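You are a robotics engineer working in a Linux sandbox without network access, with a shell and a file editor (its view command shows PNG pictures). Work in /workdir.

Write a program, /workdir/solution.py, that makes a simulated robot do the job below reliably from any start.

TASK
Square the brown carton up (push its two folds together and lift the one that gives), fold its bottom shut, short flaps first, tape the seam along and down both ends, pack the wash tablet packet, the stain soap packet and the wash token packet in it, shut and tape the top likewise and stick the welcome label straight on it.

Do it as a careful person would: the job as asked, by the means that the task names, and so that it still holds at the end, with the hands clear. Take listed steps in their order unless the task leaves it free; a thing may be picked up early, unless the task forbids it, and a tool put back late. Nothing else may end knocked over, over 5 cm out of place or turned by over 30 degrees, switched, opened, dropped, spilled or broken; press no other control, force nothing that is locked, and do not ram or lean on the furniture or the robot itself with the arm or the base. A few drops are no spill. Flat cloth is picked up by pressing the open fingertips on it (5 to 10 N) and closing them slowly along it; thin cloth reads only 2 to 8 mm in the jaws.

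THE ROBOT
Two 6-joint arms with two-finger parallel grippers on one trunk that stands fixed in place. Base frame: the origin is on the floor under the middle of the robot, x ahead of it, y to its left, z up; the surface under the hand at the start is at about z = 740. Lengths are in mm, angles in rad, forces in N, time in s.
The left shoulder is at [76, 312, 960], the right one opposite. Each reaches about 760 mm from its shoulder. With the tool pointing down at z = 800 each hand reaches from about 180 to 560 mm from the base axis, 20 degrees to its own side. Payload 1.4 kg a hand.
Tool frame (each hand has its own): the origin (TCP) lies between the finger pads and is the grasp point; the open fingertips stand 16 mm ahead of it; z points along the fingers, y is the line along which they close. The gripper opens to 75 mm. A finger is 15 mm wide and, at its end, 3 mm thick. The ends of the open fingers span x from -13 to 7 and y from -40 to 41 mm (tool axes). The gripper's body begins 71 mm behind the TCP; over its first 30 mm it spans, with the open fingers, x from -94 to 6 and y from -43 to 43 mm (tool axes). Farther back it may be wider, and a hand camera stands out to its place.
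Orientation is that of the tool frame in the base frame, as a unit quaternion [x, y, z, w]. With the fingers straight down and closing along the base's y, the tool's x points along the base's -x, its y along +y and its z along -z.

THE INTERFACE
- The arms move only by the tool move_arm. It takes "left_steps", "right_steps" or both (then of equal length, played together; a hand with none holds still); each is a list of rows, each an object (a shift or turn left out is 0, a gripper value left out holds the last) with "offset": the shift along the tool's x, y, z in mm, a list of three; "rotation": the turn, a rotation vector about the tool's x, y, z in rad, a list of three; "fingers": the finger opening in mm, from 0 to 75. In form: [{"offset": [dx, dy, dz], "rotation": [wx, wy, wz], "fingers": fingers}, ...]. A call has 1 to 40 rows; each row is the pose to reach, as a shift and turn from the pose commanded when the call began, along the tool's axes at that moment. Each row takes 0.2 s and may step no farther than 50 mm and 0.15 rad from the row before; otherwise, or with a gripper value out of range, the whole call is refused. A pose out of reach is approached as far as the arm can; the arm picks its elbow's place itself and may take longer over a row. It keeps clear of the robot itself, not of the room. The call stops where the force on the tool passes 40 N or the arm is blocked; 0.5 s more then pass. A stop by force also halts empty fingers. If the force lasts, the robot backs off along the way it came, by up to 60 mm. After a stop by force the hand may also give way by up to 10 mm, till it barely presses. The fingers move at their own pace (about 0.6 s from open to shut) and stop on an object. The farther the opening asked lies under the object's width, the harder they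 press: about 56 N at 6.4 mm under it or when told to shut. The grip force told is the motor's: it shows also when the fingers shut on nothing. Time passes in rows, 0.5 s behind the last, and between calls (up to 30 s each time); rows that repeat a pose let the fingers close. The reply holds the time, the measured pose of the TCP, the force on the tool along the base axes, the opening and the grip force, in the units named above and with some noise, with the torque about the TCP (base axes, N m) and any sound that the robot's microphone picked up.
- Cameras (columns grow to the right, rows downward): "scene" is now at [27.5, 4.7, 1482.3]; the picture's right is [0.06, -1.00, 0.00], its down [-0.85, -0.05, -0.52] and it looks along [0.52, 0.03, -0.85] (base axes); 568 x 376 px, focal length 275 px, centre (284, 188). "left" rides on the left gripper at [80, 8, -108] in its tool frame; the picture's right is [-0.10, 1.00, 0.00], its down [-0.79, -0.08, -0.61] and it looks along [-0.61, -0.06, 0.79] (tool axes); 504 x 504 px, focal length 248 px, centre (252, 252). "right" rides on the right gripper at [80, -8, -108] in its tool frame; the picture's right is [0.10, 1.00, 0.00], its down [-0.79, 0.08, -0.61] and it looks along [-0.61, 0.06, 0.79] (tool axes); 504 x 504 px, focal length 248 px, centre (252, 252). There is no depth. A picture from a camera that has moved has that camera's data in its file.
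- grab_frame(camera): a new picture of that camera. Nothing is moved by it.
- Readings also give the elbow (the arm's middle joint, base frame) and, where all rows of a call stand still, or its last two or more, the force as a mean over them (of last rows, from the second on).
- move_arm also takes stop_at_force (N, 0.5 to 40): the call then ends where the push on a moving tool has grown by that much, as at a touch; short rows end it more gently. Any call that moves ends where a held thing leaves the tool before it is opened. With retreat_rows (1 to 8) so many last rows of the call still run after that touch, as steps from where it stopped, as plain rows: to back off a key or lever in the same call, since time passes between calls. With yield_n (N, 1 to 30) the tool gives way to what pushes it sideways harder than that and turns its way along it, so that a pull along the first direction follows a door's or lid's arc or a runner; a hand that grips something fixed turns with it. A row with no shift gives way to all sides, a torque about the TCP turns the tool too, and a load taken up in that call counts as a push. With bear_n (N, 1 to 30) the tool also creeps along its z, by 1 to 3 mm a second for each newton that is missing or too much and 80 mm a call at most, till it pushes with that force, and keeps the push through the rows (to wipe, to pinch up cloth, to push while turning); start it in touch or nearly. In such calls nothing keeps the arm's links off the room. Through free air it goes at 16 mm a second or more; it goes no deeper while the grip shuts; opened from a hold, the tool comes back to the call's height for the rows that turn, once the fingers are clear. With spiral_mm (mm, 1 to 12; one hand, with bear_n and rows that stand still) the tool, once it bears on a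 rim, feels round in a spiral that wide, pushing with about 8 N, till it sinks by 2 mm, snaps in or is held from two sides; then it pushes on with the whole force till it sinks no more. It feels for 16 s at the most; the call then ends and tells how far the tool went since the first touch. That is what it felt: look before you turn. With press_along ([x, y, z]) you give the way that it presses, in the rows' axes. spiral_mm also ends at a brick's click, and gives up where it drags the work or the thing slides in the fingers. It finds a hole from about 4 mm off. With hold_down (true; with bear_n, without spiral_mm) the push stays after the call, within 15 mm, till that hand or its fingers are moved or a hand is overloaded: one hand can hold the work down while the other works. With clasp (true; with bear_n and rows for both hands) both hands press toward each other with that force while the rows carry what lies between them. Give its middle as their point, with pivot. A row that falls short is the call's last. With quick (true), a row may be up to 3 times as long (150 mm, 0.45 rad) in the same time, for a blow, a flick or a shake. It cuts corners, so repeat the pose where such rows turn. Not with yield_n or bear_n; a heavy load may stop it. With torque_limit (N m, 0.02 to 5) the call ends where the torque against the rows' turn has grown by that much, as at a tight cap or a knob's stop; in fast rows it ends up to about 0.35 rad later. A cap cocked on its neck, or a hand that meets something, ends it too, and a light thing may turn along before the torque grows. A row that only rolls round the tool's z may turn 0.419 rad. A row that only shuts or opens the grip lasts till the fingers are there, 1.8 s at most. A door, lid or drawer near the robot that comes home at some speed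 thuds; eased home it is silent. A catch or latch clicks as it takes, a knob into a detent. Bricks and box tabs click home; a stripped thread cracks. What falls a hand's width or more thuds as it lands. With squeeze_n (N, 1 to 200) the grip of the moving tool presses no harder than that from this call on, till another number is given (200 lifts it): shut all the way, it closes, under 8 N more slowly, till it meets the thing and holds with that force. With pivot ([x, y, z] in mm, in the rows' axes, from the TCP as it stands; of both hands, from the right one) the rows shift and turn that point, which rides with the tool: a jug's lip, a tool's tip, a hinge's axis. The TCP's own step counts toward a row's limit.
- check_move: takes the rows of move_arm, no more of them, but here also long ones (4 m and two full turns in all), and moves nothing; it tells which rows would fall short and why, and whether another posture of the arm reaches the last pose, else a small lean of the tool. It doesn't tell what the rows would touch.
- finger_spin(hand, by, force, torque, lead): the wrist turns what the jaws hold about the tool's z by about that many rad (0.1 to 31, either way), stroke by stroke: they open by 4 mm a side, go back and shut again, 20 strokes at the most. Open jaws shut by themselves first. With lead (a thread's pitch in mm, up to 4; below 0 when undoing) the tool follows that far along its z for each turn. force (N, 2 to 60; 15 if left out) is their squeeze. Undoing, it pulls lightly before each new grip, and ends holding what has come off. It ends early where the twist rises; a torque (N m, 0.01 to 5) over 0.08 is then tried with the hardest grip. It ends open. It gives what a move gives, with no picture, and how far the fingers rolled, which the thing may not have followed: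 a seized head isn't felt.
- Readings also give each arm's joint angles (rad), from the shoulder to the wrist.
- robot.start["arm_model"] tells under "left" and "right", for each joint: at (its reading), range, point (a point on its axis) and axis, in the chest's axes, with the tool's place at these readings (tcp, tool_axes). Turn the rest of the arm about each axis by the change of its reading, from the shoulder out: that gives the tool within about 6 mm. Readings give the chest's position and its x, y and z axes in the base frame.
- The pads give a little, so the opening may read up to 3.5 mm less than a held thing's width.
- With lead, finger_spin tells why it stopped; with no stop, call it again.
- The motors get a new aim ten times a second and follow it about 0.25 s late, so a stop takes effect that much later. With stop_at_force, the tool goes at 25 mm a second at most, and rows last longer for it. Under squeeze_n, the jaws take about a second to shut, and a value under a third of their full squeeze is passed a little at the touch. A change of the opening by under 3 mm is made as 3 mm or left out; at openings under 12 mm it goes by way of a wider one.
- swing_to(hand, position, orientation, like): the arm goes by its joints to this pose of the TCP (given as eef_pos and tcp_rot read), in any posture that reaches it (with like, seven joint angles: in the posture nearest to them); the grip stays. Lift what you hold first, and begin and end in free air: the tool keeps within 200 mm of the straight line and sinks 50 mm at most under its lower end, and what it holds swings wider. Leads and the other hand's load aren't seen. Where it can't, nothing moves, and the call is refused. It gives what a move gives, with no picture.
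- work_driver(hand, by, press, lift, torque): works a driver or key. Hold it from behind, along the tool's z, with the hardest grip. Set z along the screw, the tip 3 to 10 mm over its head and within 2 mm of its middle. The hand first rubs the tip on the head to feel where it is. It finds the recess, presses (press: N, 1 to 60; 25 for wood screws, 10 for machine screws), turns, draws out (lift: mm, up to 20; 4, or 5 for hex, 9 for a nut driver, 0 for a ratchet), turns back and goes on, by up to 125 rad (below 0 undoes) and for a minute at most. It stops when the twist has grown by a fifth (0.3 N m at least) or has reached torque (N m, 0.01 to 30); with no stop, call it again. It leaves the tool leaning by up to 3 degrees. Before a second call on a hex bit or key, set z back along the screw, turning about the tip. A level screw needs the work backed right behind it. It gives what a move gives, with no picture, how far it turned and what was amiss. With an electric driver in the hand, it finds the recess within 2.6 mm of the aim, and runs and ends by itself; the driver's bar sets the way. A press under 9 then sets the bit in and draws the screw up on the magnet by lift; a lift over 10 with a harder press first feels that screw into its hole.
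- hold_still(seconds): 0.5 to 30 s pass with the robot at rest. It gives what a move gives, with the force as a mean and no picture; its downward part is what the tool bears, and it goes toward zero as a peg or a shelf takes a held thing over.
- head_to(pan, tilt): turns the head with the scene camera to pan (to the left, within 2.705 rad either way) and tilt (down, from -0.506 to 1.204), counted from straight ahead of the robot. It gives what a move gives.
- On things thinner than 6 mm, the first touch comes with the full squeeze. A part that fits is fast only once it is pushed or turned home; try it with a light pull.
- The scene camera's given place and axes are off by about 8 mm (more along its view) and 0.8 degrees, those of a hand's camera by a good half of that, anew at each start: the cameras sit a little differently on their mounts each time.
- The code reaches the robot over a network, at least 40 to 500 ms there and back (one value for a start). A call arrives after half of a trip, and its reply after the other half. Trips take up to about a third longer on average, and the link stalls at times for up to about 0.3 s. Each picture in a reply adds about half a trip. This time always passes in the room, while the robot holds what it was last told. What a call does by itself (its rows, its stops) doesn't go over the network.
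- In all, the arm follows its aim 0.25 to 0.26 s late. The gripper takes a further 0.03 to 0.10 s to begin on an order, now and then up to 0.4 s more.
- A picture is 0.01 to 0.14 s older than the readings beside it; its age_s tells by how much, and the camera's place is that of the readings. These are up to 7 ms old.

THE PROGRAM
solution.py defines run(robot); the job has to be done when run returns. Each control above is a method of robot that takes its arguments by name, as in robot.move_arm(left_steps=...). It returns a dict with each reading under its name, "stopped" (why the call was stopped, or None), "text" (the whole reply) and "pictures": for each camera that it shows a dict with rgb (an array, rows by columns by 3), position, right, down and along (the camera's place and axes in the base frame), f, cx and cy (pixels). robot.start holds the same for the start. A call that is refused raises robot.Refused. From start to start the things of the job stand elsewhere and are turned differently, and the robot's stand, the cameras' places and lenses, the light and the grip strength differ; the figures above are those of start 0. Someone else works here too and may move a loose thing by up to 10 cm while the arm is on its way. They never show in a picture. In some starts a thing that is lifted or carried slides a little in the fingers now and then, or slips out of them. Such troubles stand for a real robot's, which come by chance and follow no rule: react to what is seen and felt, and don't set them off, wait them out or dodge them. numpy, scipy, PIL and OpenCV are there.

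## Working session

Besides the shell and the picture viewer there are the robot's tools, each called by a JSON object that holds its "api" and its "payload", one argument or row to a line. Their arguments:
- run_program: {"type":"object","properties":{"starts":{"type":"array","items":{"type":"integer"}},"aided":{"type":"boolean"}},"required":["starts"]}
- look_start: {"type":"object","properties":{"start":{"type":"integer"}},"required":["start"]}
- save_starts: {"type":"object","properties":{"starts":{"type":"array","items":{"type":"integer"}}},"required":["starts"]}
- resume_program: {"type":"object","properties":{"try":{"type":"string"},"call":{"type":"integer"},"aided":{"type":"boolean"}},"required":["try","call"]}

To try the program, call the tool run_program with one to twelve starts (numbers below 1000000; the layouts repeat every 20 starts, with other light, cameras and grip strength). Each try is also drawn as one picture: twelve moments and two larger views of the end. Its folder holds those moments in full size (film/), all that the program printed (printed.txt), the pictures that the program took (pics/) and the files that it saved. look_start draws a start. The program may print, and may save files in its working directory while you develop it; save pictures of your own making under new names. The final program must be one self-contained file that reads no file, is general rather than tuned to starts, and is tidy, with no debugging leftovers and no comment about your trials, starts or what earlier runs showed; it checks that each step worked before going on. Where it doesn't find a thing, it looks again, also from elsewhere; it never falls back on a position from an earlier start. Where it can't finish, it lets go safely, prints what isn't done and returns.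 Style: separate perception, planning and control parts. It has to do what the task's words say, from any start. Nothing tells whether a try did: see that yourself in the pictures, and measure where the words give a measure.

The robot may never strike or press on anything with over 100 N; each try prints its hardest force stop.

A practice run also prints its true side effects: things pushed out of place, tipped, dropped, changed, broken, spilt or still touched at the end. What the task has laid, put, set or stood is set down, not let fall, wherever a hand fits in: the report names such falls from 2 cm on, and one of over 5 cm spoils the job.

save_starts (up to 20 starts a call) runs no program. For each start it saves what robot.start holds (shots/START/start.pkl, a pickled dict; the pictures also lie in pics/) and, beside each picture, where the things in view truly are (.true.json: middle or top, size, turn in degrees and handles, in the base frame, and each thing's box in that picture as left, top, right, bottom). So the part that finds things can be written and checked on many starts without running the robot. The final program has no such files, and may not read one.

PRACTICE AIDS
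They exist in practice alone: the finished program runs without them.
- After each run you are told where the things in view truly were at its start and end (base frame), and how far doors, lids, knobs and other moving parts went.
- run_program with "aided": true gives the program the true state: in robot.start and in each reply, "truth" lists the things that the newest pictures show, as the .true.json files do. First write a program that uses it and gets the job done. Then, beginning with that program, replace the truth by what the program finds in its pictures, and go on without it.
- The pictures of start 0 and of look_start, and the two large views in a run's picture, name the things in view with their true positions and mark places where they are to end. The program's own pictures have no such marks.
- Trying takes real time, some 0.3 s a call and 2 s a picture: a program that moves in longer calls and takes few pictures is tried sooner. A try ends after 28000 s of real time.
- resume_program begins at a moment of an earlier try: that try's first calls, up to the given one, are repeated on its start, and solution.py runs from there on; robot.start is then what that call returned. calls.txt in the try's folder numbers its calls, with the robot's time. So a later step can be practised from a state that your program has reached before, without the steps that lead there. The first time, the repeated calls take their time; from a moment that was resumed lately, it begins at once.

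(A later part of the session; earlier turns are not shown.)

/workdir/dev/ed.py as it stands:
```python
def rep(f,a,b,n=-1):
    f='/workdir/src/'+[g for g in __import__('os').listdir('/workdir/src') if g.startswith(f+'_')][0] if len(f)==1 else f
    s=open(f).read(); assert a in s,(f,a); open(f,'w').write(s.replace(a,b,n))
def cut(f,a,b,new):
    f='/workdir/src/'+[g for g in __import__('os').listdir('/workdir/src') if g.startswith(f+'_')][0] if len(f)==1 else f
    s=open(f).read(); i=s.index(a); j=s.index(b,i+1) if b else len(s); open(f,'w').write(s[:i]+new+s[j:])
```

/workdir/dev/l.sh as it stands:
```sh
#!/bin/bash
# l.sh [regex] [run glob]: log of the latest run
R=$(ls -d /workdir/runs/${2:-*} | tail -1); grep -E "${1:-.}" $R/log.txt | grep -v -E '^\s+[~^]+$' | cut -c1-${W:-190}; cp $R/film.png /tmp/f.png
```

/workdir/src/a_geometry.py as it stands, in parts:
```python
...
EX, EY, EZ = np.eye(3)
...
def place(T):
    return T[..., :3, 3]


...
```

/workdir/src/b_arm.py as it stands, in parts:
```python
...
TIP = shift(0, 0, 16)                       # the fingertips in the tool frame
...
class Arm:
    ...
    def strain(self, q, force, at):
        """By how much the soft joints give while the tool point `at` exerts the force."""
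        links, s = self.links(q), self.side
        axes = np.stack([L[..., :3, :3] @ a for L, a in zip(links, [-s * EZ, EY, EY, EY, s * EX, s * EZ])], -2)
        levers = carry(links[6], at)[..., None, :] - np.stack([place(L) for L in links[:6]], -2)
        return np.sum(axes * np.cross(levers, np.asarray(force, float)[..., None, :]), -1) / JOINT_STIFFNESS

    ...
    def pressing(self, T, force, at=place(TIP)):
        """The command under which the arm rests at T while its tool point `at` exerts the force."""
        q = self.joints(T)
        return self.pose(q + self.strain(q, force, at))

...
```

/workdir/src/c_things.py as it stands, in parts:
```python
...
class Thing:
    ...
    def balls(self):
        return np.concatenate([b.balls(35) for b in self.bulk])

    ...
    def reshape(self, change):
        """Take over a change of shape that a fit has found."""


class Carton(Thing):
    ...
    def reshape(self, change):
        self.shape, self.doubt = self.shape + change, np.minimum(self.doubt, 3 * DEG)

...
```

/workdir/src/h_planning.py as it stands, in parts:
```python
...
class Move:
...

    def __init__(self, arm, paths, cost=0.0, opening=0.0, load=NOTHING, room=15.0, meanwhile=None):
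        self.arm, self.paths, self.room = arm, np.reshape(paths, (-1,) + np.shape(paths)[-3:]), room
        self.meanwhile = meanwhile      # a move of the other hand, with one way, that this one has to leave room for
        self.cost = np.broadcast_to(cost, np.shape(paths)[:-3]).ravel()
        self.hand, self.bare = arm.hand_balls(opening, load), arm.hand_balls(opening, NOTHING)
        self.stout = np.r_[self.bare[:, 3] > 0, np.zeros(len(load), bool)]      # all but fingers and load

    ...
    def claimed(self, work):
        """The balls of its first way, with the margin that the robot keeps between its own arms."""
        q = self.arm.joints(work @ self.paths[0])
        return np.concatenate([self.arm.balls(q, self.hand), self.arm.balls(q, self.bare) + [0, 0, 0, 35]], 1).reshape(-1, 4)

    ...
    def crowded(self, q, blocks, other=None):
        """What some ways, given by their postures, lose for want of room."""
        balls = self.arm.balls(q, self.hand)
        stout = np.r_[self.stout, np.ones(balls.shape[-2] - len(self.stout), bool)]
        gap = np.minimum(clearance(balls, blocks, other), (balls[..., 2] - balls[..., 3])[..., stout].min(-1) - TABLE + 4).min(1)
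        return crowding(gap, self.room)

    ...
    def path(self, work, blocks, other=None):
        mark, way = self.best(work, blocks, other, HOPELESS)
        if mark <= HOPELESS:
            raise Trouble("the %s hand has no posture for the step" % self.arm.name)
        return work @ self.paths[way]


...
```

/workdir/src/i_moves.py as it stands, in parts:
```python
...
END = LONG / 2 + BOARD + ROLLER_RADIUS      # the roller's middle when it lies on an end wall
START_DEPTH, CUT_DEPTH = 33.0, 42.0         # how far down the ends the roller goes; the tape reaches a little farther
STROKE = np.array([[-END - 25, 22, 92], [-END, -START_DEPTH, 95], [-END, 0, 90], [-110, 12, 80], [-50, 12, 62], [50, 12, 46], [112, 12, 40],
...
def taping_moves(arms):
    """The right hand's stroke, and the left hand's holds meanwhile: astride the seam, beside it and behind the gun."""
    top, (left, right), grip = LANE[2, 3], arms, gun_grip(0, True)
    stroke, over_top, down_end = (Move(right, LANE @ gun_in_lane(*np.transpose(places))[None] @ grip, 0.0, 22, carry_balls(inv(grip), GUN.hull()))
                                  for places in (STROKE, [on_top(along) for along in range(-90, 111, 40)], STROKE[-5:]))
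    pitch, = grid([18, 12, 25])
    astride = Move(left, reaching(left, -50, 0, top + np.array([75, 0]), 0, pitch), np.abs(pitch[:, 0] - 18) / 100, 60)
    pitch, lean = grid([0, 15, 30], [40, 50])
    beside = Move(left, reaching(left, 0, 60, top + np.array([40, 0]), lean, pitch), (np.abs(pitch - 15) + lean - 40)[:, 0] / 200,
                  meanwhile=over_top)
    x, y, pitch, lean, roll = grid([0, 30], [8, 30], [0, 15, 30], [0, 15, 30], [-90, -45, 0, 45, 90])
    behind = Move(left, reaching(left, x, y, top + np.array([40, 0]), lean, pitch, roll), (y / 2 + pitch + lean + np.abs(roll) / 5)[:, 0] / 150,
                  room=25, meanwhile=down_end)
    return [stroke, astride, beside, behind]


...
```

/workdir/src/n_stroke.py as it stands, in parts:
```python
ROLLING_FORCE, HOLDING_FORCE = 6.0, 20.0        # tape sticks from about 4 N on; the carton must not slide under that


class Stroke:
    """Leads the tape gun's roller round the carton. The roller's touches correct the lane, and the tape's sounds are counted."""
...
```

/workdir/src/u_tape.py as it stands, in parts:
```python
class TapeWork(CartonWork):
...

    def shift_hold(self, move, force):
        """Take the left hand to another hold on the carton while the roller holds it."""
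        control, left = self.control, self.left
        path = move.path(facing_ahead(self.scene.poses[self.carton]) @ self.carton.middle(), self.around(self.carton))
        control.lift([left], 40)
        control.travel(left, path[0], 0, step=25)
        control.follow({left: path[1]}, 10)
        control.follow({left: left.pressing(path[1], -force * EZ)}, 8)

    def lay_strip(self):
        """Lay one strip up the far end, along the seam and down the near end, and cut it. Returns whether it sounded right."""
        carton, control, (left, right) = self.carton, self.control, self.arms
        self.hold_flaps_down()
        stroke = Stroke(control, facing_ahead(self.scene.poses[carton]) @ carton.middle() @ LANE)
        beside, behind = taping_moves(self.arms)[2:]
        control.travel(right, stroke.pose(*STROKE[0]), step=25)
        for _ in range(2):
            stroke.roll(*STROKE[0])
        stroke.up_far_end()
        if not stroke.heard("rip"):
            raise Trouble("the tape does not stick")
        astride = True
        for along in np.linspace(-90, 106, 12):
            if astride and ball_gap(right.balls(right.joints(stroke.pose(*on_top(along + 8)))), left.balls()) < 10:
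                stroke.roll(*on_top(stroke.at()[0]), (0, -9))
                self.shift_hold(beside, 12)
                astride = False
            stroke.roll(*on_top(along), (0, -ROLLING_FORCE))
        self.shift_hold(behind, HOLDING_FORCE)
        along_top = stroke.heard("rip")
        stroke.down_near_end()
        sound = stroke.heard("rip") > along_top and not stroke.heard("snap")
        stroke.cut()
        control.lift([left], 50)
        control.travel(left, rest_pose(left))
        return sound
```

```bash
cd /workdir; cat src/f_finders.py src/t_packets.py src/v_label.py
```

```text
# ======================================================================================================================
# Perception: finding the things
# ======================================================================================================================

COLOURS = {     # least and greatest brightness, redness and yellowness
    "table": ((1.8, 0.42, -0.2), (2.7, 1.2, 0.14)), "card": ((2.2, -0.02, 0.15), (3.25, 0.25, 0.44)),
    "tape": ((2.2, 0.2, 0.47), (3.15, 0.75, 1.1)), "red": ((2.72, 0.55, -0.2), (3.2, 1.4, 0.2)),
    "white": ((3.05, -0.14, -0.14), (4, 0.09, 0.11)), "blue": ((1.8, -1.3, -1.4), (3.2, -0.28, -0.42)),
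    "green": ((1.8, -1.5, 0.2), (3.2, -0.42, 1.1)), "yellow": ((2.3, -0.12, 0.72), (3.3, 0.17, 1.8))}


def coloured(view, colours):
    return np.any([cv2.inRange(view.tones, *COLOURS[c]) for c in colours], 0) & ~view.hidden


def patches(mask, bridge=1):
    """The pixels of each connected patch of a mask, largest first; gaps of some pixels are bridged."""
    labels, _ = ndimage.label(cv2.dilate(np.uint8(mask), np.ones((bridge, bridge))))
    labels *= mask
    sizes = np.bincount(labels.ravel())[1:]
    return [np.argwhere(labels == k + 1)[:, ::-1] for k in np.argsort(-sizes)[:12] if sizes[k] >= 12]


def filled(view, pixels, mask=None):
    """Mask of the convex hull of some pixels, drawn into a given mask or a new one."""
    mask = np.zeros(view.size[::-1], np.uint8) if mask is None else mask
    return cv2.fillConvexPoly(mask, cv2.convexHull(np.int32(8 * np.clip(pixels, -3000, 3000))), 1, shift=3)


def silhouette(view, blocks):
    mask = np.zeros(view.size[::-1], np.uint8)
    for block in blocks:
        if (carry(inv(view.pose), block.corners())[:, 2] > 0).all():
            filled(view, view.project(block.corners()), mask)
    return mask > 0


def open_to_view(view, blocks):
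    return ~view.hidden & ~silhouette(view, list(blocks) + ROBOT_BLOCKS[:1])


def find_table(view):
    """Corners of the part of the table top that the view shows."""
    found = patches(ndimage.binary_opening(coloured(view, ["table"]), iterations=2), 3)
    if not found or len(found[0]) < 4000:
        raise Trouble("the table is not in sight")
    return cv2.convexHull(np.float32(view.on_level(found[0], TABLE)[:, :2]))[:, 0]


def inside(table, points):
    """How far points lie within the table's rim."""
    rim = ConvexHull(table).equations
    return -(np.asarray(points)[..., :2] @ rim[:, :2].T + rim[:, 2]).max(-1)


def overlaid(view, thing, patch, known, yaw, level):
    """Share of overlap and pose of a thing that is shifted, at one yaw, until its silhouette covers a patch best."""
    def middle(mask):
        moments = cv2.moments(np.uint8(mask))
        return np.array([moments["m10"], moments["m01"]]) / max(moments["m00"], 1)

    def drawn():
        return silhouette(view, thing.outline(pose)) & known

    centre = middle(patch)
    spot = view.on_level(centre, level)
    pose = flat_pose(*spot[:2], thing.level, yaw)
    for _ in range(2):
        mask = drawn()
        pose = shift(spot - view.on_level(middle(mask) if mask.any() else centre, level)) @ pose
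    x, y, w, h = cv2.boundingRect(np.uint8(patch))
    reach, window = 2 + max(w, h) // 6, np.s_[max(0, y - h // 2):y + h + h // 2, max(0, x - w // 2):x + w + w // 2]
    shifts = np.moveaxis(np.mgrid[-reach:reach + 1, -reach:reach + 1][::-1], 0, -1)
    common = cv2.matchTemplate(np.pad(np.float32(patch[window]), reach), np.float32(drawn()[window]), cv2.TM_CCORR)
    best = np.unravel_index(np.argmax(common - 0.5 * np.sum(shifts ** 2, -1)), common.shape)
    pose = shift(view.on_level(centre + shifts[best], level) - spot) @ pose
    mask = drawn()
    return (mask & patch).sum() / (mask | patch).sum(), pose


def rough_poses(view, thing, table, behind=()):
    """Poses at which a thing's silhouette covers a patch of its colours, each with the share of overlap; best first."""
    corners = np.concatenate([b.corners() for b in thing.parts])
    top = thing.level + corners[:, 2].max()
    space = np.array([(x, y, z) for x, y in table for z in (TABLE, top)])
    mask = coloured(view, thing.colours)
    if np.all(carry(inv(view.pose), space)[:, 2] > 0):
        mask &= filled(view, view.project(space)) > 0
    known = open_to_view(view, behind)
    scale = view.f / (view.pose[2, 3] - top + 100)
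    if isinstance(thing, Packet):
        near = ndimage.distance_transform_edt(~mask) < 8 * scale + 1
        for pixels in patches(coloured(view, ["white"])):
            if len(pixels) < 5000 * scale ** 2 and near[pixels[:, 1], pixels[:, 0]].mean() > 0.1:
                mask[pixels[:, 1], pixels[:, 0]] = True
    found = []
    for pixels in patches(mask & known, 2 + int(scale * (20 if thing is GUN else 6 if isinstance(thing, Packet) else 0)))[:4]:
        patch = filled(view, pixels) > 0
        if len(thing.parts) > 1:
            patch[:] = False
            patch[pixels[:, 1], pixels[:, 0]] = True
        patch &= known
        tried = [overlaid(view, thing, patch, known, yaw, (thing.level + top) / 2) for yaw in np.arange(0, thing.period - 1e-3, 7.5 * DEG)]
        scores = np.array([score for score, _ in tried])
        found += [tried[k] for k in np.flatnonzero((scores >= np.roll(scores, 1)) & (scores > np.roll(scores, -1)))]
    return sorted([f for f in found if inside(table, place(f[1])) > -30], key=lambda f: -f[0])


def slid(pose, x):
    """A pose shifted over the table by x[0], x[1] and turned about the vertical through it by x[2]."""
    return moved_to(turn(EZ, x[2]) @ pose, place(pose) + [x[0], x[1], 0])


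def refine(views, thing, pose, behind=()):
    """Fit a thing's outline to the views, from a pose nearby. Returns a mark up to 2, the pose and the change of shape."""
    cameras = [view.pose for view in views]
    x, _, share = fit_outline(views, lambda x: (thing.outline(slid(pose, x), x[3:]), cameras), np.r_[8, 8, 0.12, thing.doubt],
                              None, behind, tries=150)
    right, seen = 0, 1
    for view in views:
        drawn = silhouette(view, thing.outline(slid(pose, x), x[3:])) & open_to_view(view, behind)
        right, seen = right + np.sum(drawn & ~coloured(view, ["table"])), seen + drawn.sum()
    return share + right / seen, slid(pose, x), x[3:]


def sighted(view, thing, pose):
    """A thing's pose as a hand's camera sees it from close by, or None. Its height is left free to take up the hand's own error."""
    def moved(x):
        return shift(0, 0, x[3]) @ slid(pose, x)

    x, _, share = fit_outline([view], lambda x: (thing.outline(moved(x)), [view.pose]), [8, 8, 0.1, 6], tries=200)
    return moved(x) if share > 0.8 else None


def find(views, thing, table, behind=(), last=None):
    """Pose, change of shape and mark of a thing, which is sought by its colours and where it was last; None if not seen."""
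    guesses = []
    if last is not None:
        spots = carry(last, thing.balls()[:, :3])
        views = sorted(views, key=lambda view: -view.shows(spots, behind).mean().round(1))
        guesses.append(last)
    rough = rough_poses(views[0], thing, table, behind)
    for overlap, pose in rough[:4]:
        if last is not None:
            pose = pose @ turn(EZ, wrap(yaw_of(pose) - yaw_of(last), thing.period) - yaw_of(pose) + yaw_of(last))
        elif isinstance(thing, Carton):
            pose = bottom_first(views[0], pose)
        elif thing is LABEL and pose[0, 1] < 0:
            pose = pose @ turn(EZ, np.pi)
        if overlap > max(0.3, rough[0][0] - 0.12) and not any(np.less(gap_between(pose, g), (12, 0.15)).all() for g in guesses):
            guesses.append(pose)
    fits = [refine(views, thing, pose, behind) for pose in guesses]
    if thing is GUN:        # its round roll fits at any yaw, so a new pose has to show the handle
        fits = [fit for fit, pose in zip(fits, guesses)
                if pose is last or colour_share(views, carry(fit[1], GUN.handle_top), ["red"], behind) > 0.5]
    mark, pose, change = max(fits, key=lambda fit: fit[0] + 0.1 * (last is not None and fit is fits[0]), default=(0, 0, 0))
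    return (pose, change, mark) if mark > 1.35 else None


def bottom_first(view, flat):
    """The flat carton's pose with x toward the fold that gives: its top layer is slit a short wall's width from the other."""
    def slit_darkness(pose):
        points = carry(pose, [((SHORT - LONG) / 2 + dx, y, 9) for dx in range(-14, 15, 2) for y in (-110, -90, -70, 70, 90, 110)])
        tones = tone(view.sample(view.rgb, view.project(points)))[:, 0].reshape(-1, 6)
        return (np.median(tones, 0) - tones.min(0)) @ view.shows(points, ROBOT_BLOCKS).reshape(-1, 6).all(0)
    return max((flat, flat @ turn(EZ, np.pi)), key=slit_darkness)


def level_frame(scene_view, hand_views, poses):
    """Settle heights and slopes, which rays alone leave open, by the things that lie on the table.

    Returns a correction of all poses, a further one of the scene camera, and the things' poses.
    """
    things, middle = list(poses), shift(450, 0, TABLE)

    def unpack(x):
        common = middle @ twist(np.r_[0, 0, x[:3], 0]) @ inv(middle)
        return common, twist(x[3:9]), {t: slid(poses[t], d) for t, d in zip(things, x[9:].reshape(-1, 3))}

    def model(x, count):
        common, camera, placed = unpack(x)
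        cameras = [common @ v.pose for v in hand_views] + [common @ scene_view.pose @ camera]
        return [b for t in things for b in t.outline(placed[t])], cameras[:count]

    def together(y):
        return np.r_[y[:3], np.zeros(6), np.tile([y[3], y[4], 0], len(things))]

    rough, _, _ = fit_outline(hand_views, lambda y: model(together(y), len(hand_views)), [8, 0.015, 0.015, 5, 5], rounds=2, tries=100)
    spread = np.r_[8, 0.015, 0.015, 5, 5, 8, 0.01, 0.01, 0.01, np.tile([8, 8, 0.1], len(things))]
    x, _, _ = fit_outline(hand_views + [scene_view], lambda x: model(x, None), spread, together(rough), rounds=4, tries=30)
    return unpack(x)


class PacketWork(CartonWork):
    """Moving the packets out of the way, and into the carton."""

    def clear_packets(self):
        for packet in sorted(set(PACKETS) & set(self.scene.poses), key=lambda packet: self.scene.poses[packet][0, 3]):
            self.park(packet)

    def park(self, packet):
        """See to it that a packet lies where the left hand can take it from above, and off the stations."""
        for _ in range(5):
            spot = parking_spot(self.left, packet, self.scene, self.stations, functools.partial(self.carrying_mark, self.left, packet))
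            if spot is None:
                self.drag_packet(packet)
            elif gap_between(spot, self.scene.poses[packet])[0] > 0:
                self.carry_low(self.left, packet, spot)
            else:
                return
            self.eyes.confirm(packet, [self.left])
        raise Trouble("the %s cannot be got out of the way" % packet.name)

    def pack(self, packet):
        """Put a packet in the carton, unless it has got there already, and see it there."""
        arm, carton = self.left, self.carton
        if packet in self.scene.poses:
            self.crosswise()
            self.lower_in(packet)
        else:
            self.control.travel(arm, self.ways([packing_move(arm, packet)], facing_right(self.scene.poses[carton]) @ carton.middle(), carton)[arm][0], 0)
        self.eyes.confirm(carton, [arm])
        if not any(shows_inside(view, packet, self.scene.poses[carton] @ carton.middle()) for view in self.eyes.views):
            self.eyes.locate(packet)
            raise Trouble("the %s is not in the carton" % packet.name)

    def lower_in(self, packet):
        arm, control, carton = self.left, self.control, self.carton
        if self.mark([picking_move(arm, packet)], self.scene.poses[packet], packet) < -0.8:
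            self.park(packet)
        path = self.approach(packet, lambda pose: self.ways([picking_move(arm, packet)], pose, packet), packet.opening)[arm]
        self.take(arm, packet, path[1])
        control.follow({arm: path[0]}, 12)
        path = self.approach(carton, lambda pose: self.ways([packing_move(arm, packet)], facing_right(pose) @ carton.middle(), carton), None)[arm]
        control.settle({arm: path[0]}, 2.5)
        control.follow({arm: path[1:-1]}, 12)
        self.set_down(arm, path[-1] @ inv(arm.grip), packet.width + 9)
        del self.scene.poses[packet]
        if packet is TABLETS:
            push = self.ways([stowing_move(arm)], facing_right(self.scene.poses[carton]) @ carton.middle(), carton)[arm]
            control.follow({arm: push[0]}, 8)
            control.grip([arm], 0)
            control.follow({arm: push[1:]}, 6)
        control.follow({arm: path[-2::-1]}, 12)

    def drag_packet(self, packet):
        arm, control = self.left, self.control
        path = self.approach(packet, lambda pose: self.ways([dragging_move(arm, packet, dragging_route(arm, packet, self.scene))], HERE, packet))[arm]
        control.follow({arm: path[1]}, 10)
        control.follow({arm: dragging(arm, path[1:-1], 4)}, 10)
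        control.lift([arm])
        self.scene.poses[packet] = shift(place(path[-2]) - place(path[1])) @ self.scene.poses[packet]


class LabelWork(CartonWork):
    """Putting the label on the shut carton."""
    roll = None             # of the right hand about its fingers, from the feeder to the carton
    label_place = None      # on the carton, once the label has been laid there

    def stick_label(self):
        if self.label_place is None:
            if not self.right.holding:
                spot, self.roll = labelling_spot(self.right, self.carton, self.scene)
                self.move_shut(spot)
                self.peel_label(self.roll)
            self.lay_label(self.roll)
        self.smooth_label()

    def label_spot(self, pose, roll):
        """Of the places for the label on the carton at a pose, the one where both hands have the most room."""
        arm, move, blocks = self.right, laying_move(self.right, roll), self.around(self.carton)

        def mark(spot):
            laying, way = move.best(spot, blocks, None, HOPELESS)
            held = arm.balls(arm.joints(spot @ move.paths[way, 5]))
            return min(laying, dabbing_move(self.left, [(0, -10, 0)]).best(spot, blocks, held, HOPELESS)[0])

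        return max(pose @ self.carton.middle() @ LABEL_SPOTS, key=mark)

    def peel_label(self, roll):
        """Pinch the label's end, led by the hand's own camera, and draw it off the feeder."""
        control, arm = self.control, self.right
        path = self.approach(LABEL, lambda pose: self.ways([peeling_move(arm, roll)], pose, LABEL), 34)[arm]
        label = self.scene.poses[LABEL]
        path = inv(label) @ path
        for pose in path[:2]:
            control.follow({arm: label @ pose}, 8)
            seen = sighted(control.view(arm), LABEL, label)
            label = label if seen is None else seen
            control.settle({arm: label @ pose}, 1.2)
        control.follow({arm: [control.aim(arm)] * 5}, fingers={arm: (34, 6)}, squeeze_n=200)
        control.grip([arm], 0)
        control.follow({arm: label @ path[2:]}, 8)
        far_end = carry(label, [(x, y, 0) for x in np.linspace(-30, 30, 7) for y in np.linspace(20, 50, 4)])
        if colour_share([control.view(arm)], far_end, ["white"]) > 0.5:
            raise Trouble("the label has stayed on its feeder")
        arm.holding, arm.grip = PEELED, label_pinch(BITE - LABEL.size[1] / 2, 0, -DROOP, roll)

    def lay_label(self, roll):
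        """Lay the label on the carton, and pin it there with the left hand while the right one lets go."""
        carton, control, (left, right) = self.carton, self.control, self.arms
        path = self.approach(carton, lambda pose: self.ways([laying_move(right, roll)], self.label_spot(pose, roll), carton), None)[right]
        spot = self.label_spot(self.scene.poses[carton], roll)
        pin = dabbing_move(left, [(0, 35, 0), (0, 12, 0), (0, -10, 0)]).path(spot, self.around(carton), right.balls(right.joints(path[5])))
        control.settle({right: path[0]})
        right.holding, self.label_place = None, inv(self.scene.poses[carton]) @ spot
        control.follow({right: control.corrected(right, path[1])}, 6)
        control.follow({right: path[2:6]}, 5)
        control.travel(left, pin[0], 0)
        control.follow({left: dabs(left, pin[1:-1], 7)[:-1]}, 14)
        control.follow({right: shift(0, 0, 5) @ path[5]}, 3, fingers={right: (0, 12)})
        control.follow({right: path[6:]}, 5)
        control.lift([left], 45)

    def find_label(self):
        """The label's pose on the carton."""
        carton, scene = self.carton, self.scene
        self.eyes.locate(carton)
        spot = scene.poses[carton] @ self.label_place
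        found = find(self.eyes.views, PEELED, scene.table, scene.outlines([carton]), spot)
        if found is None or gap_between(found[0], spot)[0] > 60:
            raise Trouble("the label is not on the carton")
        return found[0]

    def smooth_label(self):
        """Press the whole label down, from its middle outward, and see that it lies straight."""
        arm, control = self.left, self.control
        spots = [(x, y, 0) for x in (0, -26, 26) for y in np.linspace(49, -49, 7)]
        path = dabbing_move(arm, spots).path(self.find_label(), self.around(self.carton), arm.other.balls())
        control.travel(arm, path[0], 0)
        control.follow({arm: np.r_[dabs(arm, path[1:-1], 7), path[-1:]]}, 14)
        askew = wrap(yaw_of(self.find_label()) - yaw_of(self.scene.poses[self.carton]), np.pi / 2)
        if abs(askew) > 8 * DEG:
            print("The label lies %.0f degrees askew." % abs(askew / DEG))


def dabs(arm, poses, force):
    """Commands that press the fingertips down at one pose after the other."""
    above, pressed = shift(0, 0, 12) @ poses, arm.pressing(poses, -force * EZ)
    return np.stack([above, above, pressed, pressed, pressed, above], 1).reshape(-1, 4, 4)
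```

```bash
cd /workdir/dev; python3 - <<'E'
from ed import *
rep('h','''room=15.0, meanwhile=None):
        self.arm, self.paths, self.room = arm, np.reshape(paths, (-1,) + np.shape(paths)[-3:]), room
''','''room=15.0, meanwhile=None, push=0.0):
        self.arm, self.paths, self.room = arm, np.reshape(paths, (-1,) + np.shape(paths)[-3:]), room
        self.push = push                # the force with which the hand presses down at the path's end
''')
rep('h','''self.arm.balls(q, self.bare) + [0, 0, 0, 35]]''','''self.arm.balls(q, self.bare) + [0, 0, 0, 42]]''')
rep('h','''        """What some ways, given by their postures, lose for want of room."""
''','''        """What some ways, given by their postures, lose for want of room. The robot also checks the posture that it is told."""
        if self.push:
            q = np.concatenate([q, q[:, -1:] + self.arm.strain(q[:, -1:], -self.push * EZ, place(TIP))], 1)
''')
rep('i','''                  meanwhile=over_top)''','''                  meanwhile=over_top, push=12)''')
rep('i','''                  room=25, meanwhile=down_end)''','''                  room=18, meanwhile=down_end, push=HOLDING_FORCE)''')
rep('i','''START_DEPTH, CUT_DEPTH = 33.0''','''ROLLING_FORCE, HOLDING_FORCE = 6.0, 20.0    # tape sticks from about 4 N on; the carton must not slide under that
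START_DEPTH, CUT_DEPTH = 33.0''')
rep('n','''ROLLING_FORCE, HOLDING_FORCE = 6.0, 20.0        # tape sticks from about 4 N on; the carton must not slide under that


''','')
rep('u','def shift_hold(self, move, force):','def shift_hold(self, move):')
rep('u','left.pressing(path[1], -force * EZ)}, 8)','left.pressing(path[1], -move.push * EZ)}, 8)')
rep('u','self.shift_hold(beside, 12)','self.shift_hold(beside)')
rep('u','self.shift_hold(behind, HOLDING_FORCE)','self.shift_hold(behind)')
E
cat t_gap3.py; cat base.py; cat d.sh; cat ../l.sh
```

```text
from base import *
job=load_job('/workdir/runs/093_start15/ck_fetch_gun_401.pkl',None)[0]; L,R=job.arms
M=closing_moves(job.arms)
for stance in ('on flaps','on bottom'):
  box=Carton(stance,90); print(stance)
  for yaw in (-30,-25,-20,-15,-10):
    for X in (390,420):
      row=''
      for Y in (-10,20,50,80):
        P=flat_pose(X,Y,TABLE,yaw*DEG)@box.middle()
        ms=[m.best(P,ROBOT_BLOCKS)[0] for m in M]
        row+=' | %5.2f %5.2f %5.2f'%(min(ms[:2]+ms[4:]),*ms[2:4])
      print(yaw,X,row)
import glob,sys,pickle
exec(''.join(open(f).read() for f in sorted(glob.glob('/workdir/src/[a-y]_*.py')))+open('/workdir/dev/dbg.py').read()); DRY[0]=True
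def draw(view,blocks,behind=(),k=1,col=(0,255,0),im=None):
    if im is None: im=cv2.resize(view.raw[...,::-1],None,fx=k,fy=k,interpolation=cv2.INTER_CUBIC)
    o=Outline(view,view.pose,blocks,behind,2,spacing=4)
    for p,f in zip(o.pixels,o.free): cv2.circle(im,tuple(((p+.5)*k-.5).round().astype(int).tolist()),1 if k>1.5 else 0,col if f else (255,0,255),-1)
    return im
def mont(I,cols,f='/tmp/a.png'):
    h=max(i.shape[0] for i in I); w=max(i.shape[1] for i in I); I=[np.pad(i,((0,h-i.shape[0]),(0,w-i.shape[1]),(0,0))) for i in I]; I+=[I[0]*0]*(-len(I)%cols)
    cv2.imwrite(f,np.vstack([np.hstack(I[i:i+cols]) for i in range(0,len(I),cols)]))
def survey_data(st):
    d=pickle.load(open(sorted(glob.glob(f'/workdir/runs/*_start{st}/data.pkl'))[-1],'rb')); arms=[Arm('left'),Arm('right')]
    for a in arms: a.camera=d['mount'][a.name]
    d['truth']={**tdict(__import__('lay').truth(st).values()),**d['truth']}
    return d,arms
def views_of(d,arms,cam=np.eye(4)):
    V={'scene':[],'left':[],'right':[]}
    for s in d['shots']:
        for a in arms: a.q=s['q'][a.name]
        a=[a for a in arms if a.name==s['cam']]
        V[s['cam']].append(View(s['pic'],a[0].pose()@a[0].camera if a else told_pose(s['pic'])@cam,np.concatenate([a.hiding() for a in arms])))
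    return V
def true_blocks(t):
    T,W,_=carton_from_truth(t)
    return carton_blocks(T,W*DEG)+[Block(true_pose(v),v['size'],n) for n,v in t.items() if 'packet' in n]
import json
def pic(f):
    d=json.load(open(f.replace('.png','.json'))); d=d.get('camera',d) if isinstance(d.get('camera'),dict) else d
    return dict(d,rgb=cv2.imread(f)[...,::-1])
def view_of(job,f):
    c=job.control; p=pic(f); n=f.split('_')[-1][:-4]
    if n=='scene': return View(p,c.scene_camera,np.concatenate([a.hiding() for a in c.arms]))
    a=getattr(c,n); a.q=c.nominal[a].joints(told_pose(p)@inv(c.nominal[a].camera))
    return View(p,a.pose()@a.camera,np.concatenate([a.hiding() for a in c.arms]))
def ck_views(f):
    """job and the last views (scene, hands) taken with the arms as they stand at a checkpoint"""
    job=load_job(f,None)[0]; d=os.path.dirname(f); n=int(f.rsplit('_',1)[1][:-4]); c=job.control
    F=sorted(glob.glob(d+'/pics/*.png'),key=lambda s:int(os.path.basename(s).split('_')[0]))
    calls=[int(l.split()[0]) for l in open(d+'/calls.txt') if 'grab_frame' in l]; calls=calls[-len(F):]
    F=[p for p,k in zip(F[-len(calls):],calls) if k<=n]; i=max(k for k,p in enumerate(F) if 'scene' in p)
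    V=[view_of(job,p) for p in F[i:][::-1]][::-1]
    return job,V
#!/bin/bash
# d.sh "steps" starts...: dry runs on two cores
S="$1"; shift; printf '%s\n' "$@" | OMP_NUM_THREADS=1 OPENBLAS_NUM_THREADS=1 xargs -P2 -I{} sh -c "python3 /workdir/dev/p4.py '$S' {} 2>&1 | tail -${N:-8} | paste -s | tr -s ' \t' ' ' | cut -c1-${W:-330}" | sort -k2 -ncat: ../l.sh: No such file or directory
```

```bash
cd /workdir; cat dev/dbg.py; cat src/d_outlines.py | sed -n 1,200p
```

```text
# ---------------- development aids ----------------
import pickle,glob,sys,os,time
np.set_printoptions(precision=1,suppress=True,linewidth=220)
_LOG=[]; CALLS=[0]; STATE={}; DRY=[False]
def log(*a):
    if DRY[0] and a[0]=='  roll': return
    if not _LOG: _LOG.append(open('log.txt','w') if not DRY[0] else sys.stdout)
    _LOG[0].write(' '.join(str(x) for x in a)+'\n'); _LOG[0].flush()
_play=Control.play
def _logged(s,rows,fingers=None,**o):
    n=len(s.sounds); ok=_play(s,rows,fingers,**o)
    if not DRY[0] or os.environ.get('V'):
      for a in rows:
        log('   #%d t%.0f'%(CALLS[0],s.reply['time']),a.name[0],a.tip().round().astype(int),'lag',(a.tip()-place(rows[a][-1]@TIP)).round().astype(int),'F',np.round(s.reply[a.name+'_ft_force']).astype(int),'w',a.width,'m%.2f'%joint_margin(a.q),*[(k,v) for k,v in s.reply.items() if 'heard' in k or 'sound' in k])
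      T,W,fl=carton_from_truth(s.robot.truth,STATE.get('W',2)); STATE['W']=W
      if T is not None:
        m='      box %s z%.0f tilt%.0f up%.0f W%.0f %s'%(xyy(T),T[2,3],np.degrees(np.arccos(min(1,np.abs(T[2,:3]).max()))),np.degrees(np.arccos(np.clip(T[2,2],-1,1))),W,flaps(fl))
        if m!=STATE.get('m'): log(m)
        STATE['m']=m
    if s.halted: log('   HALT',s.halted,'gap %.0f'%ball_gap(s.left.balls(),s.right.balls()))
    if not DRY[0]:
      for a in rows:
        if a.holding and a.holding is not PEELED:
          P=true_things(s.robot.truth).get(a.holding); t=s.robot.truth.get(NAMES.get(a.holding.name,a.holding.name))
          if t: log('      held err',np.subtract(t['centre'],place(a.pose()@inv(a.grip))),'yaw',t['yaw'],'tilt',t.get('tilt'))
      for k,v in s.robot.truth.items():
        if 'strip' in k or ('tape' in k and 'gun' not in k):
          m='      T %s %s'%(k,{a:b for a,b in v.items() if a not in('name','box')})
          if m!=STATE.get(k): log(m)
          STATE[k]=m
    return ok
Control.play=_logged
def tdict(tr): return {t['name'].replace('brown carton ','').replace('brown ',''):t for t in tr}
class Spy:
    def __init__(s,robot): s._r=robot; s.start=robot.start; s.Refused=robot.Refused; s.truth={}; s.known={}; s.recent={}; s.take(robot.start)
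    def fresh(s): return s.recent
    def take(s,r): s.truth=tdict(r.get('truth',[])); s.known.update(s.truth); s.last=r
    def __getattr__(s,n):
        f=getattr(s._r,n)
        def g(**k):
            r=f(**k); CALLS[0]+=1; s.take(r)
            if n=='grab_frame':
                if getattr(s,'moved',1) and k['camera']=='scene': s.recent={}; s.moved=0
                s.recent.update(s.truth)
            else: s.moved=1
            return r
        return g
def carton_from_truth(t,Wd=90):
    for n,k in(('left wall',0),('right wall',0),('back wall',1)):
        if n in t: Wd=180-t[n]['now'] if k else t[n]['now']; break
    fl={n:v['now'] for n,v in t.items() if 'flap' in n}
    c,s=75*np.cos(np.radians(Wd)),75*np.sin(np.radians(Wd)); K=np.array([[-110-c,s,0],[110-c,s,0],[110+c,-s,0],[-110+c,-s,0]]); a_=[];b_=[]
    for i,w in enumerate(['front','right','back','left']):
        a,b=K[i],K[(i+1)%4]; n=np.cross(EZ,unit(b-a)); m=(a+b)/2+1.5*n; h=46.7 if i%2 else 50.7
        k='carton' if i==0 else w+' wall'
        if k in t: a_.append(m); b_.append(t[k]['centre'])
        for e,en in((1,'top'),(-1,'bottom')):
            k=f'{w} {en} flap'
            if k in t:
                an=np.radians(fl[k]); pv=m+e*h*EZ; a_+=[pv,pv+38.2*(e*EZ*np.cos(an)-n*np.sin(an))]; b_+=[t[k]['pivot'],t[k]['centre']]
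    if len(a_)<4: return None,Wd,fl
    a_=np.array(a_);b_=np.array(b_); R=Rotation.align_vectors(b_-b_.mean(0),a_-a_.mean(0))[0].as_matrix(); T=shift(b_.mean(0)-R@a_.mean(0)); T[:3,:3]=R
    return T,Wd,fl
def true_pose(v): return flat_pose(*v['centre'],v['yaw']*DEG)
class Fake:
    """kinematic stand-in for dry runs"""
    class Refused(Exception): pass
    def __init__(s,start):
        s.A={h:Arm(h) for h in('left','right')}; s.P={h:s.A[h].pose(np.delete(start[h+'_joint angles'],2)) for h in s.A}; s.w={h:start[h+'_width'] for h in s.A}; s.t=0; s.start=start; s.pics=start['pictures']
        s.M={h:inv(s.P[h])@told_pose(s.pics[h]) for h in s.A}
    def reply(s):
        r=dict(time=s.t,stopped=None,text='',pictures={'scene':s.pics['scene']})
        for h in s.A:
            C=s.P[h]@s.M[h]; r['pictures'][h]=dict(s.pics[h],position=place(C),right=C[:3,0],down=C[:3,1],along=C[:3,2])
            r.update({h+'_eef_pos':place(s.P[h]),h+'_tcp_rot':Rotation.from_matrix(s.P[h][:3,:3]).as_quat(),h+'_width':s.w[h],h+'_ft_force':np.zeros(3),h+'_finger_force':0})
        return r
    def move_arm(s,**k):
        for h in s.A:
            rows=k.get(h+'_steps')
            if not rows: continue
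            P=np.array([s.P[h]]+[s.P[h]@shift(r['offset'])@turn(r['rotation'],1.) for r in rows]); d,a=gap_between(P[:-1],P[1:])
            assert d.max()<=50 and a.max()<=.15,(d.max(),a.max())
            m=s.A[h].margin(P[1:])
            if m.min()<-.03: log('   !! margin',h,m.min().round(2),s.A[h].joints(P[1:])[m.argmin()].round(2).tolist(),sys._getframe(5).f_code.co_name,sys._getframe(5).f_lineno)
            s.P[h]=P[-1]; s.w[h]=rows[-1].get('fingers',s.w[h]); n=len(rows)
        s.t+=.2*n+.6; return s.reply()
    def swing_to(s,hand,position,orientation,like):
        s.P[hand]=shift(position); s.P[hand][:3,:3]=Rotation.from_quat(orientation).as_matrix(); return s.reply()
    def grab_frame(s,camera): return s.reply()
    def hold_still(s,seconds): return s.reply()
    def head_to(s,**k): return s.reply()
def shot(st): return pickle.load(open(f'/workdir/shots/{st}/start.pkl','rb'))
NAMES={'label':'welcome label','tape gun':'red tape gun'}
def true_things(t):
    P={}
    for th in PACKETS+[LABEL,GUN]:
        n=NAMES.get(th.name,th.name)
        if n in t: P[th]=true_pose(t[n])
    if 'leaflet' in t: P[LEAFLET]=moved_to(true_pose(t['leaflet'])@turn(EZ,np.pi/2),carry(true_pose(t['leaflet']),[0,-97,-133]))
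    return P
def perr(a,b,per=2*np.pi): return np.r_[(place(a)-place(b))[:2],wrap(yaw_of(a)-yaw_of(b),per)/DEG]
def xyy(T): return np.r_[place(T)[:2],yaw_of(T)/DEG].round().astype(int)
def flaps(fl): return ' '.join('%s=%.0f'%(''.join(w[0] for w in n.split()[:2]).upper(),a) for n,a in sorted(fl.items()) if abs(a)>1.5)
_update=Eyes.update; _find=find
def find(*a,**k):
    r=_find(*a,**k); STATE['mark']=r[2] if r else 0; return r
def _upd(s,thing,views):
    ok=_update(s,thing,views); t=s.control.robot.fresh(); P=s.scene.poses.get(thing); out=['SEE #%d'%CALLS[0],thing.name,'%.2f'%STATE['mark'],xyy(P) if ok else 'LOST']
    if thing is s.carton:
        out.append((thing.shape/DEG).round().astype(int)); T,W,fl=carton_from_truth(t,thing.shape[0]/DEG)
        if T is not None: out+=['err',perr(P,T,np.pi) if ok else xyy(T),'z%.0f'%T[2,3],'W%.0f'%W,flaps(fl)]
    elif thing in true_things(t) and ok: out+=['err',perr(P,true_things(t)[thing],thing.period)]
    log(*out); return ok
Eyes.update=_upd
GLOBALS=dict(TABLETS=TABLETS,SOAP=SOAP,TOKENS=TOKENS,LEAFLET=LEAFLET,LABEL=LABEL,GUN=GUN,PEELED=PEELED); CLASSES={k:v for k,v in globals().items() if isinstance(v,type)}
class Pk(pickle.Pickler):
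    def persistent_id(s,o):
        if isinstance(o,Spy): return 'robot'
        if isinstance(o,type) and CLASSES.get(o.__name__) is o: return 'c:'+o.__name__
        for k,v in GLOBALS.items():
            if o is v: return k
def load_job(f,robot):
    class Up(pickle.Unpickler):
        def persistent_load(s,k): return robot if k=='robot' else CLASSES[k[2:]] if k[:2]=='c:' else GLOBALS[k]
    return Up(open(f,'rb')).load()
def save_job(job,name):
    if DRY[0]: return
    job.control.reply={k:v for k,v in job.control.reply.items() if k not in('pictures','arm_model')}
    Pk(open('ck_%s_%d.pkl'%(name,CALLS[0]),'wb')).dump((job,CALLS[0],job.control.robot.known)); log('CK',name,CALLS[0])
def begin(robot):
    """a new job, or the one saved at the moment that is resumed"""
    robot=Spy(robot); r=robot.start
    if r['time']<1: return Job(robot),None
    st=os.getcwd().split('_')[-1]
    C=[]
    for f in sorted(glob.glob('/workdir/runs/*_%s/ck_*.pkl'%st),key=os.path.getmtime)[::-1][:120]:
        try: job,n,known=load_job(f,robot)
        except Exception as e: continue
        p=job.control.reply; d=sum(np.linalg.norm(np.subtract(p[k],r[k])) for k in('left_eef_pos','right_eef_pos'))
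        C.append((round(abs(p['time']-r['time'])/1.5)+round(d/1.5),len(C),f,p['time'],d))
    log('time',r['time'],[(c[0],c[3],round(c[4],1)) for c in sorted(C)[:3]])
    f=min(C)[2]; job,n,known=load_job(f,robot); CALLS[0]=n; robot.known={**known,**robot.known}; log('RESUMED',f); job.control.note(r)
    return job,os.path.basename(f)[3:].rsplit('_',1)[0]
def print(*a,**k):
    if DRY[0]: __import__('builtins').print(*a,**k)
    else: log('PRINT',*a); __import__('builtins').print(*a,**k)
def _stepped(name,ck):
    f=getattr(Job,name)
    def g(s,*a):
        if not DRY[0]: log('STEP',name,*[getattr(x,'name','') for x in a])
        r=f(s,*a)
        if ck: checkpoint(s,name)
        return r
    setattr(Job,name,g)
def checkpoint(job,name):
    if not DRY[0]: job.control.note(job.control.robot.hold_still(seconds=.5)); v=job.eyes.views; job.eyes.views=[]; save_job(job,name); job.eyes.views=v
for n in 'slide_flat true_up fold_short_flaps fold_long_flap fetch_gun turn_by_flap move_shut peel_label'.split(): _stepped(n,1)
for n in 'lift_fold tip_up clasp park drag_packet carry_low hold_flaps_down lay_strip put_back lower_in lay_label smooth_label recover'.split(): _stepped(n,0)
_roll=Stroke.roll
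def _r(s,along,up,slope,push=(0,0),**k):
    n=len(s.control.sounds)
    try: _roll(s,along,up,slope,push,**k)
    finally: log('  roll',s.at(),np.round((along,up,slope)),push,s.control.sounds[n:])
Stroke.roll=_r
_T=Trouble.__init__
def _ti(s,*a):
    import traceback
    _T(s,*a)
    if not DRY[0] or os.environ.get('V'): log('RAISE',*a,' < '.join('%s:%d'%(f.name,f.lineno) for f in traceback.extract_stack()[-2::-1] if f.name not in('g','_logged','_upd','_r'))[:150])
Trouble.__init__=_ti
STOP=[None]; AFTER={}
def run(robot):
    job,done=begin(robot); steps=job.steps(); job.eyes.views=[]
    job.n=getattr(job,'n',0)
    while job.n<len(steps):
        name=steps[job.n][0]; log('==== STEP',name,'#%d'%CALLS[0]); t0=time.process_time()
        def step(f=steps[job.n][1]):
            try: f()
            except Trouble: raise
            except Exception as e:
                import traceback; log('FAIL',name,''.join(traceback.format_exception(e)[-6:])); raise
        try:
            if not job.attempt(name,step): break
            if name in AFTER: AFTER[name](job)
        except Exception as e:
            import traceback; log('FAIL',name,''.join(traceback.format_exception(e)[-6:])); return
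        job.n+=1; checkpoint(job,'%d-%s'%(job.n,name.split()[0])); log('   cpu %.0f'%(time.process_time()-t0))
        if job.n==STOP[0]: return
    job.withdraw(); print('Not done: '+steps[job.n][0] if job.n<len(steps) else 'Done.')
    job.control.view(); log('FINAL',{k:(v['centre'],v.get('yaw')) for k,v in job.control.robot.truth.items() if 'label' in k or 'packet' in k or 'gun' in k or k=='carton'})
# ======================================================================================================================
# Perception: fitting outlines to pictures
# ======================================================================================================================


def tone(rgb):
    """Brightness, redness and yellowness on scales that light and shade only shift."""
    r, g, b = np.moveaxis(np.log(rgb + 12), -1, 0)
    return np.stack([0.2 * (r + g + b), r - g, g - b], -1)


class View:
    """A picture, the pose of its camera (x right, y down, z along) and the robot's parts that may hide things."""

    def __init__(self, picture, pose, hiding):
        self.pose = pose
        self.hiding = hiding[np.linalg.norm(hiding[:, :3] - place(pose), axis=1) > hiding[:, 3] + 25]
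        self.f, self.centre = picture["f"], np.array([picture["cx"], picture["cy"]]) - 0.5
        self.raw = np.ascontiguousarray(picture["rgb"], np.uint8)
        self.rgb = cv2.GaussianBlur(self.raw.astype(np.float32), (0, 0), 0.7)
        self.size = np.array(self.rgb.shape[1::-1])

    def put(self, pose):
        """Correct the camera's pose."""
        self.hiding, self.pose = carry_balls(pose @ inv(self.pose), self.hiding), pose

    def project(self, points, pose=None):
        p = carry(inv(self.pose if pose is None else pose), points)
        return self.f * p[..., :2] / np.maximum(p[..., 2:], 1.0) + self.centre

    def rays(self, pixels):
        pixels = np.asarray(pixels, float)
        return np.concatenate([(pixels - self.centre) / self.f, np.ones_like(pixels[..., :1])], -1)

    def on_level(self, pixels, z):
        """Where the rays through pixels meet a level plane."""
        rays = self.rays(pixels) @ self.pose[:3, :3].T
        return place(self.pose) + rays * (z - self.pose[2, 3]) / np.minimum(rays[..., 2:], -1e-3)

    def tones(self):
        return tone(self.rgb)

    def hidden(self):
        """Mask of the pixels that the robot may cover."""
        mask = np.zeros(self.size[::-1], np.uint8)
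        p = carry(inv(self.pose), self.hiding[:, :3])
        for pixel, ball, radius in zip(self.project(self.hiding[:, :3]), p, self.hiding[:, 3]):
            if ball[2] > radius and np.abs(pixel).max() < 2000:
                size = self.f * radius / ball[2] * (np.linalg.norm(ball) / ball[2]) ** 0.5
                cv2.circle(mask, pixel.round().astype(int).tolist(), int(size), 1, -1)
        return mask > 0

    def sample(self, image, pixels):
        uv = np.asarray(pixels, np.float32).reshape(len(pixels), -1, 2)
        found = cv2.remap(np.asarray(image, np.float32), uv[..., 0], uv[..., 1], cv2.INTER_LINEAR, borderMode=cv2.BORDER_REPLICATE)
        return found.reshape(np.shape(pixels)[:-1] + image.shape[2:])

    def shows(self, points, blocks=(), pose=None, border=4):
        """Which points lie in the picture, hidden neither by the robot nor by the blocks."""
        pose = self.pose if pose is None else pose
        uv, eye = self.project(points, pose), place(pose)
        seen = ((uv > border) & (uv < self.size - border)).all(-1) & ((points - eye) @ pose[:3, 2] > 20)
        reach = np.linalg.norm(points - eye, axis=-1)
        balls = carry(pose @ inv(self.pose), self.hiding[:, :3]) - eye
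        depth = unit(points - eye) @ balls.T
        seen &= ~(((balls ** 2).sum(1) - depth ** 2 < self.hiding[:, 3] ** 2) & (depth > 0) & (depth < reach[:, None])).any(1)
        return seen & ~pierced(blocks, eye, points, 1 - 1.0 / reach)


def pierced(blocks, eye, points, until):
    """Which of the rays from the eye toward the points enter a block before the fraction `until` of their way."""
    hit = np.zeros(len(points), bool)
    for block in blocks:
        start, way = carry(inv(block.pose), eye), (points - eye) @ block.pose[:3, :3] + 1e-9
        half = np.maximum(block.half - 0.1, 0.05)
        a, b = (-half - start) / way, (half - start) / way
        enter, leave = np.minimum(a, b).max(1), np.maximum(a, b).min(1)
        hit |= (enter < leave) & (enter < until) & (leave > 0)
    return hit


def rim_points(block, eye, spacing):
    """Points on the edges that outline a block as seen from the eye, and the ways of those edges, in its own frame."""
    eye, points, ways = carry(inv(block.pose), eye), [], []
    for a in range(3):
        b, c = (a + 1) % 3, (a + 2) % 3
        count = int(2 * block.half[a] / spacing)
        for s, t in itertools.product((-1, 1), repeat=2):
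            if count and (s * eye[b] > block.half[b]) != (t * eye[c] > block.half[c]):
                p = np.zeros((count, 3))
                p[:, a] = (np.arange(count) + 0.5 - count / 2) * 2 * block.half[a] / count
                p[:, b], p[:, c] = s * block.half[b], t * block.half[c]
                points.append(p)
                ways.append(np.tile(np.eye(3)[a], (count, 1)))
    return (np.concatenate(points), np.concatenate(ways)) if points else (np.zeros((0, 3)),) * 2


class Outline:
    """Sample points on the visible edges of blocks in one view, and how edge-like the picture is across each."""

    def __init__(self, view, pose, blocks, behind, reach, spacing=6.0):
        self.view, eye = view, place(pose)
        rims = [rim_points(b, eye, max(4.0, spacing * np.linalg.norm(place(b.pose) - eye) / view.f)) for b in blocks]
        self.owner = np.concatenate([np.full(len(p), i) for i, (p, _) in enumerate(rims)])
        local, ways = (np.concatenate(part) for part in zip(*rims))
        self.local = local / np.array([b.half for b in blocks])[self.owner]
        poses = np.array([b.pose for b in blocks])[self.owner]
        points, ways = self.points(blocks), np.einsum("nij,nj->ni", poses[:, :3, :3], ways)
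        out = unit(np.cross(points - eye, ways))
        out *= np.sign(np.sum(out * (points - place(poses)), 1))[:, None]
        keep = view.shows(points, list(blocks) + list(behind) + ROBOT_BLOCKS[:1], pose)
        self.owner, self.local, points, ways, out = (a[keep] for a in (self.owner, self.local, points, ways, out))
        self.pixels = view.project(points, pose)
        along = unit(view.project(points + ways, pose) - self.pixels + 1e-9)
        self.normals = along[:, ::-1] * [1, -1]
        self.normals *= np.sign(np.sum(self.normals * (view.project(points + out, pose) - self.pixels), 1))[:, None]
        self.free = ~pierced(blocks, eye, points + 5 * out, 1.6)
        self.at = self.likely = np.zeros((0, 2 * reach + 1))
        if keep.any():
            steps = np.arange(-reach - 2, reach + 3)[:, None] * self.normals[:, None]
            rgb = np.mean([view.sample(view.rgb, (self.pixels + k * along)[:, None] + steps) for k in (-1.5, 0, 1.5)], 0)
            slope = np.linalg.norm(rgb[:, 2:] - rgb[:, :-2], axis=-1)
            before, here, after = slope[:, :-2], slope[:, 1:-1], slope[:, 2:]
            peak = (here >= before) & (here > after) & (here > 4)
            self.at = np.arange(-reach, reach + 1) + peak * (after - before) / (2 * np.maximum(2 * here - before - after, 1e-6))
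            inner, outer = tone(rgb[:, :-4]), tone(rgb[:, 4:])
            contrast = np.sum((inner - outer) ** 2, -1)
            self.likely = peak * contrast / (contrast + 0.2 ** 2)

    def points(self, blocks):
        poses, halves = np.array([b.pose for b in blocks])[self.owner], np.array([b.half for b in blocks])[self.owner]
        return np.einsum("nij,nj->ni", poses[:, :3, :3], self.local * halves) + place(poses)

    def offsets(self, blocks, pose):
        """How far the samples move across their edges when blocks and camera take other poses."""
        return np.sum((self.view.project(self.points(blocks), pose) - self.pixels) * self.normals, 1)


def fit_outline(views, model, spread, start=None, behind=(), rounds=4, tries=400):
    """Find the numbers x for which the edges of model(x) = (blocks, camera poses) lie on edges in the views.

    x is expected within `spread` of zero. Returns x, its information matrix and the share of the outline that was found.
    """
    spread = np.asarray(spread, float)
    x = np.zeros(len(spread)) if start is None else start / spread
    rng = np.random.default_rng(0)
    for n in range(rounds):
        searching = n == 0 and tries > 0
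        reach = 40 if searching else 12 if n == 1 else 6
        blocks, poses = model(x * spread)
        outlines = [Outline(v, T, blocks, behind, reach) for v, T in zip(views, poses)]
        likely, at = np.concatenate([o.likely for o in outlines]), np.concatenate([o.at for o in outlines])
        if len(at) < 8:
            return x * spread, np.diag(spread ** -2), 0.0
        weight = np.where(np.concatenate([o.free for o in outlines]), 1.0, 0.35)
        J = []
        for dx in 0.01 * np.eye(len(x)):
            blocks, poses = model((x + dx) * spread)
            J.append(100 * np.concatenate([o.offsets(blocks, T) for o, T in zip(outlines, poses)]))
        J = np.array(J).T
        best = np.argsort(-likely, 1)[:, :7 if searching else 3]
        likely, at = np.take_along_axis(likely, best, 1), np.take_along_axis(at, best, 1)
        steps = np.r_[np.zeros((1, len(x))), rng.normal(size=(tries if searching else 0, len(x))) - x]
        for blur in (6, 4, 3, 2, 1.5, 1) if searching else (3, 2, 1.2, 0.8, 0.8)[max(0, n - 1):]:
            for _ in range(3):
                miss = at - (steps @ J.T)[..., None]
                match = likely * np.exp(-0.5 * (miss / blur) ** 2)
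                share = match / (match.sum(-1, keepdims=True) + 0.15) * weight[:, None] / (4 * blur ** 2)
                H = (J.T * share.sum(-1)[:, None, :]) @ J + np.eye(len(x))
                pull = (share * miss).sum(-1) @ J - (x + steps)
                steps = steps + np.linalg.solve(H, pull[..., None])[..., 0]
            score = match.max(-1) @ weight - ((x + steps) ** 2).sum(1)
            order = np.argsort(-score)[:max(1, len(steps) // 3)]
            steps, H, match = steps[order], H[order], match[order]
        x = x + steps[0]
    found = np.sum((match[0].max(-1) > 0.15) & (weight == 1)) / max(8, np.sum(weight == 1))
    return x * spread, H[0] / np.outer(spread, spread), found
```

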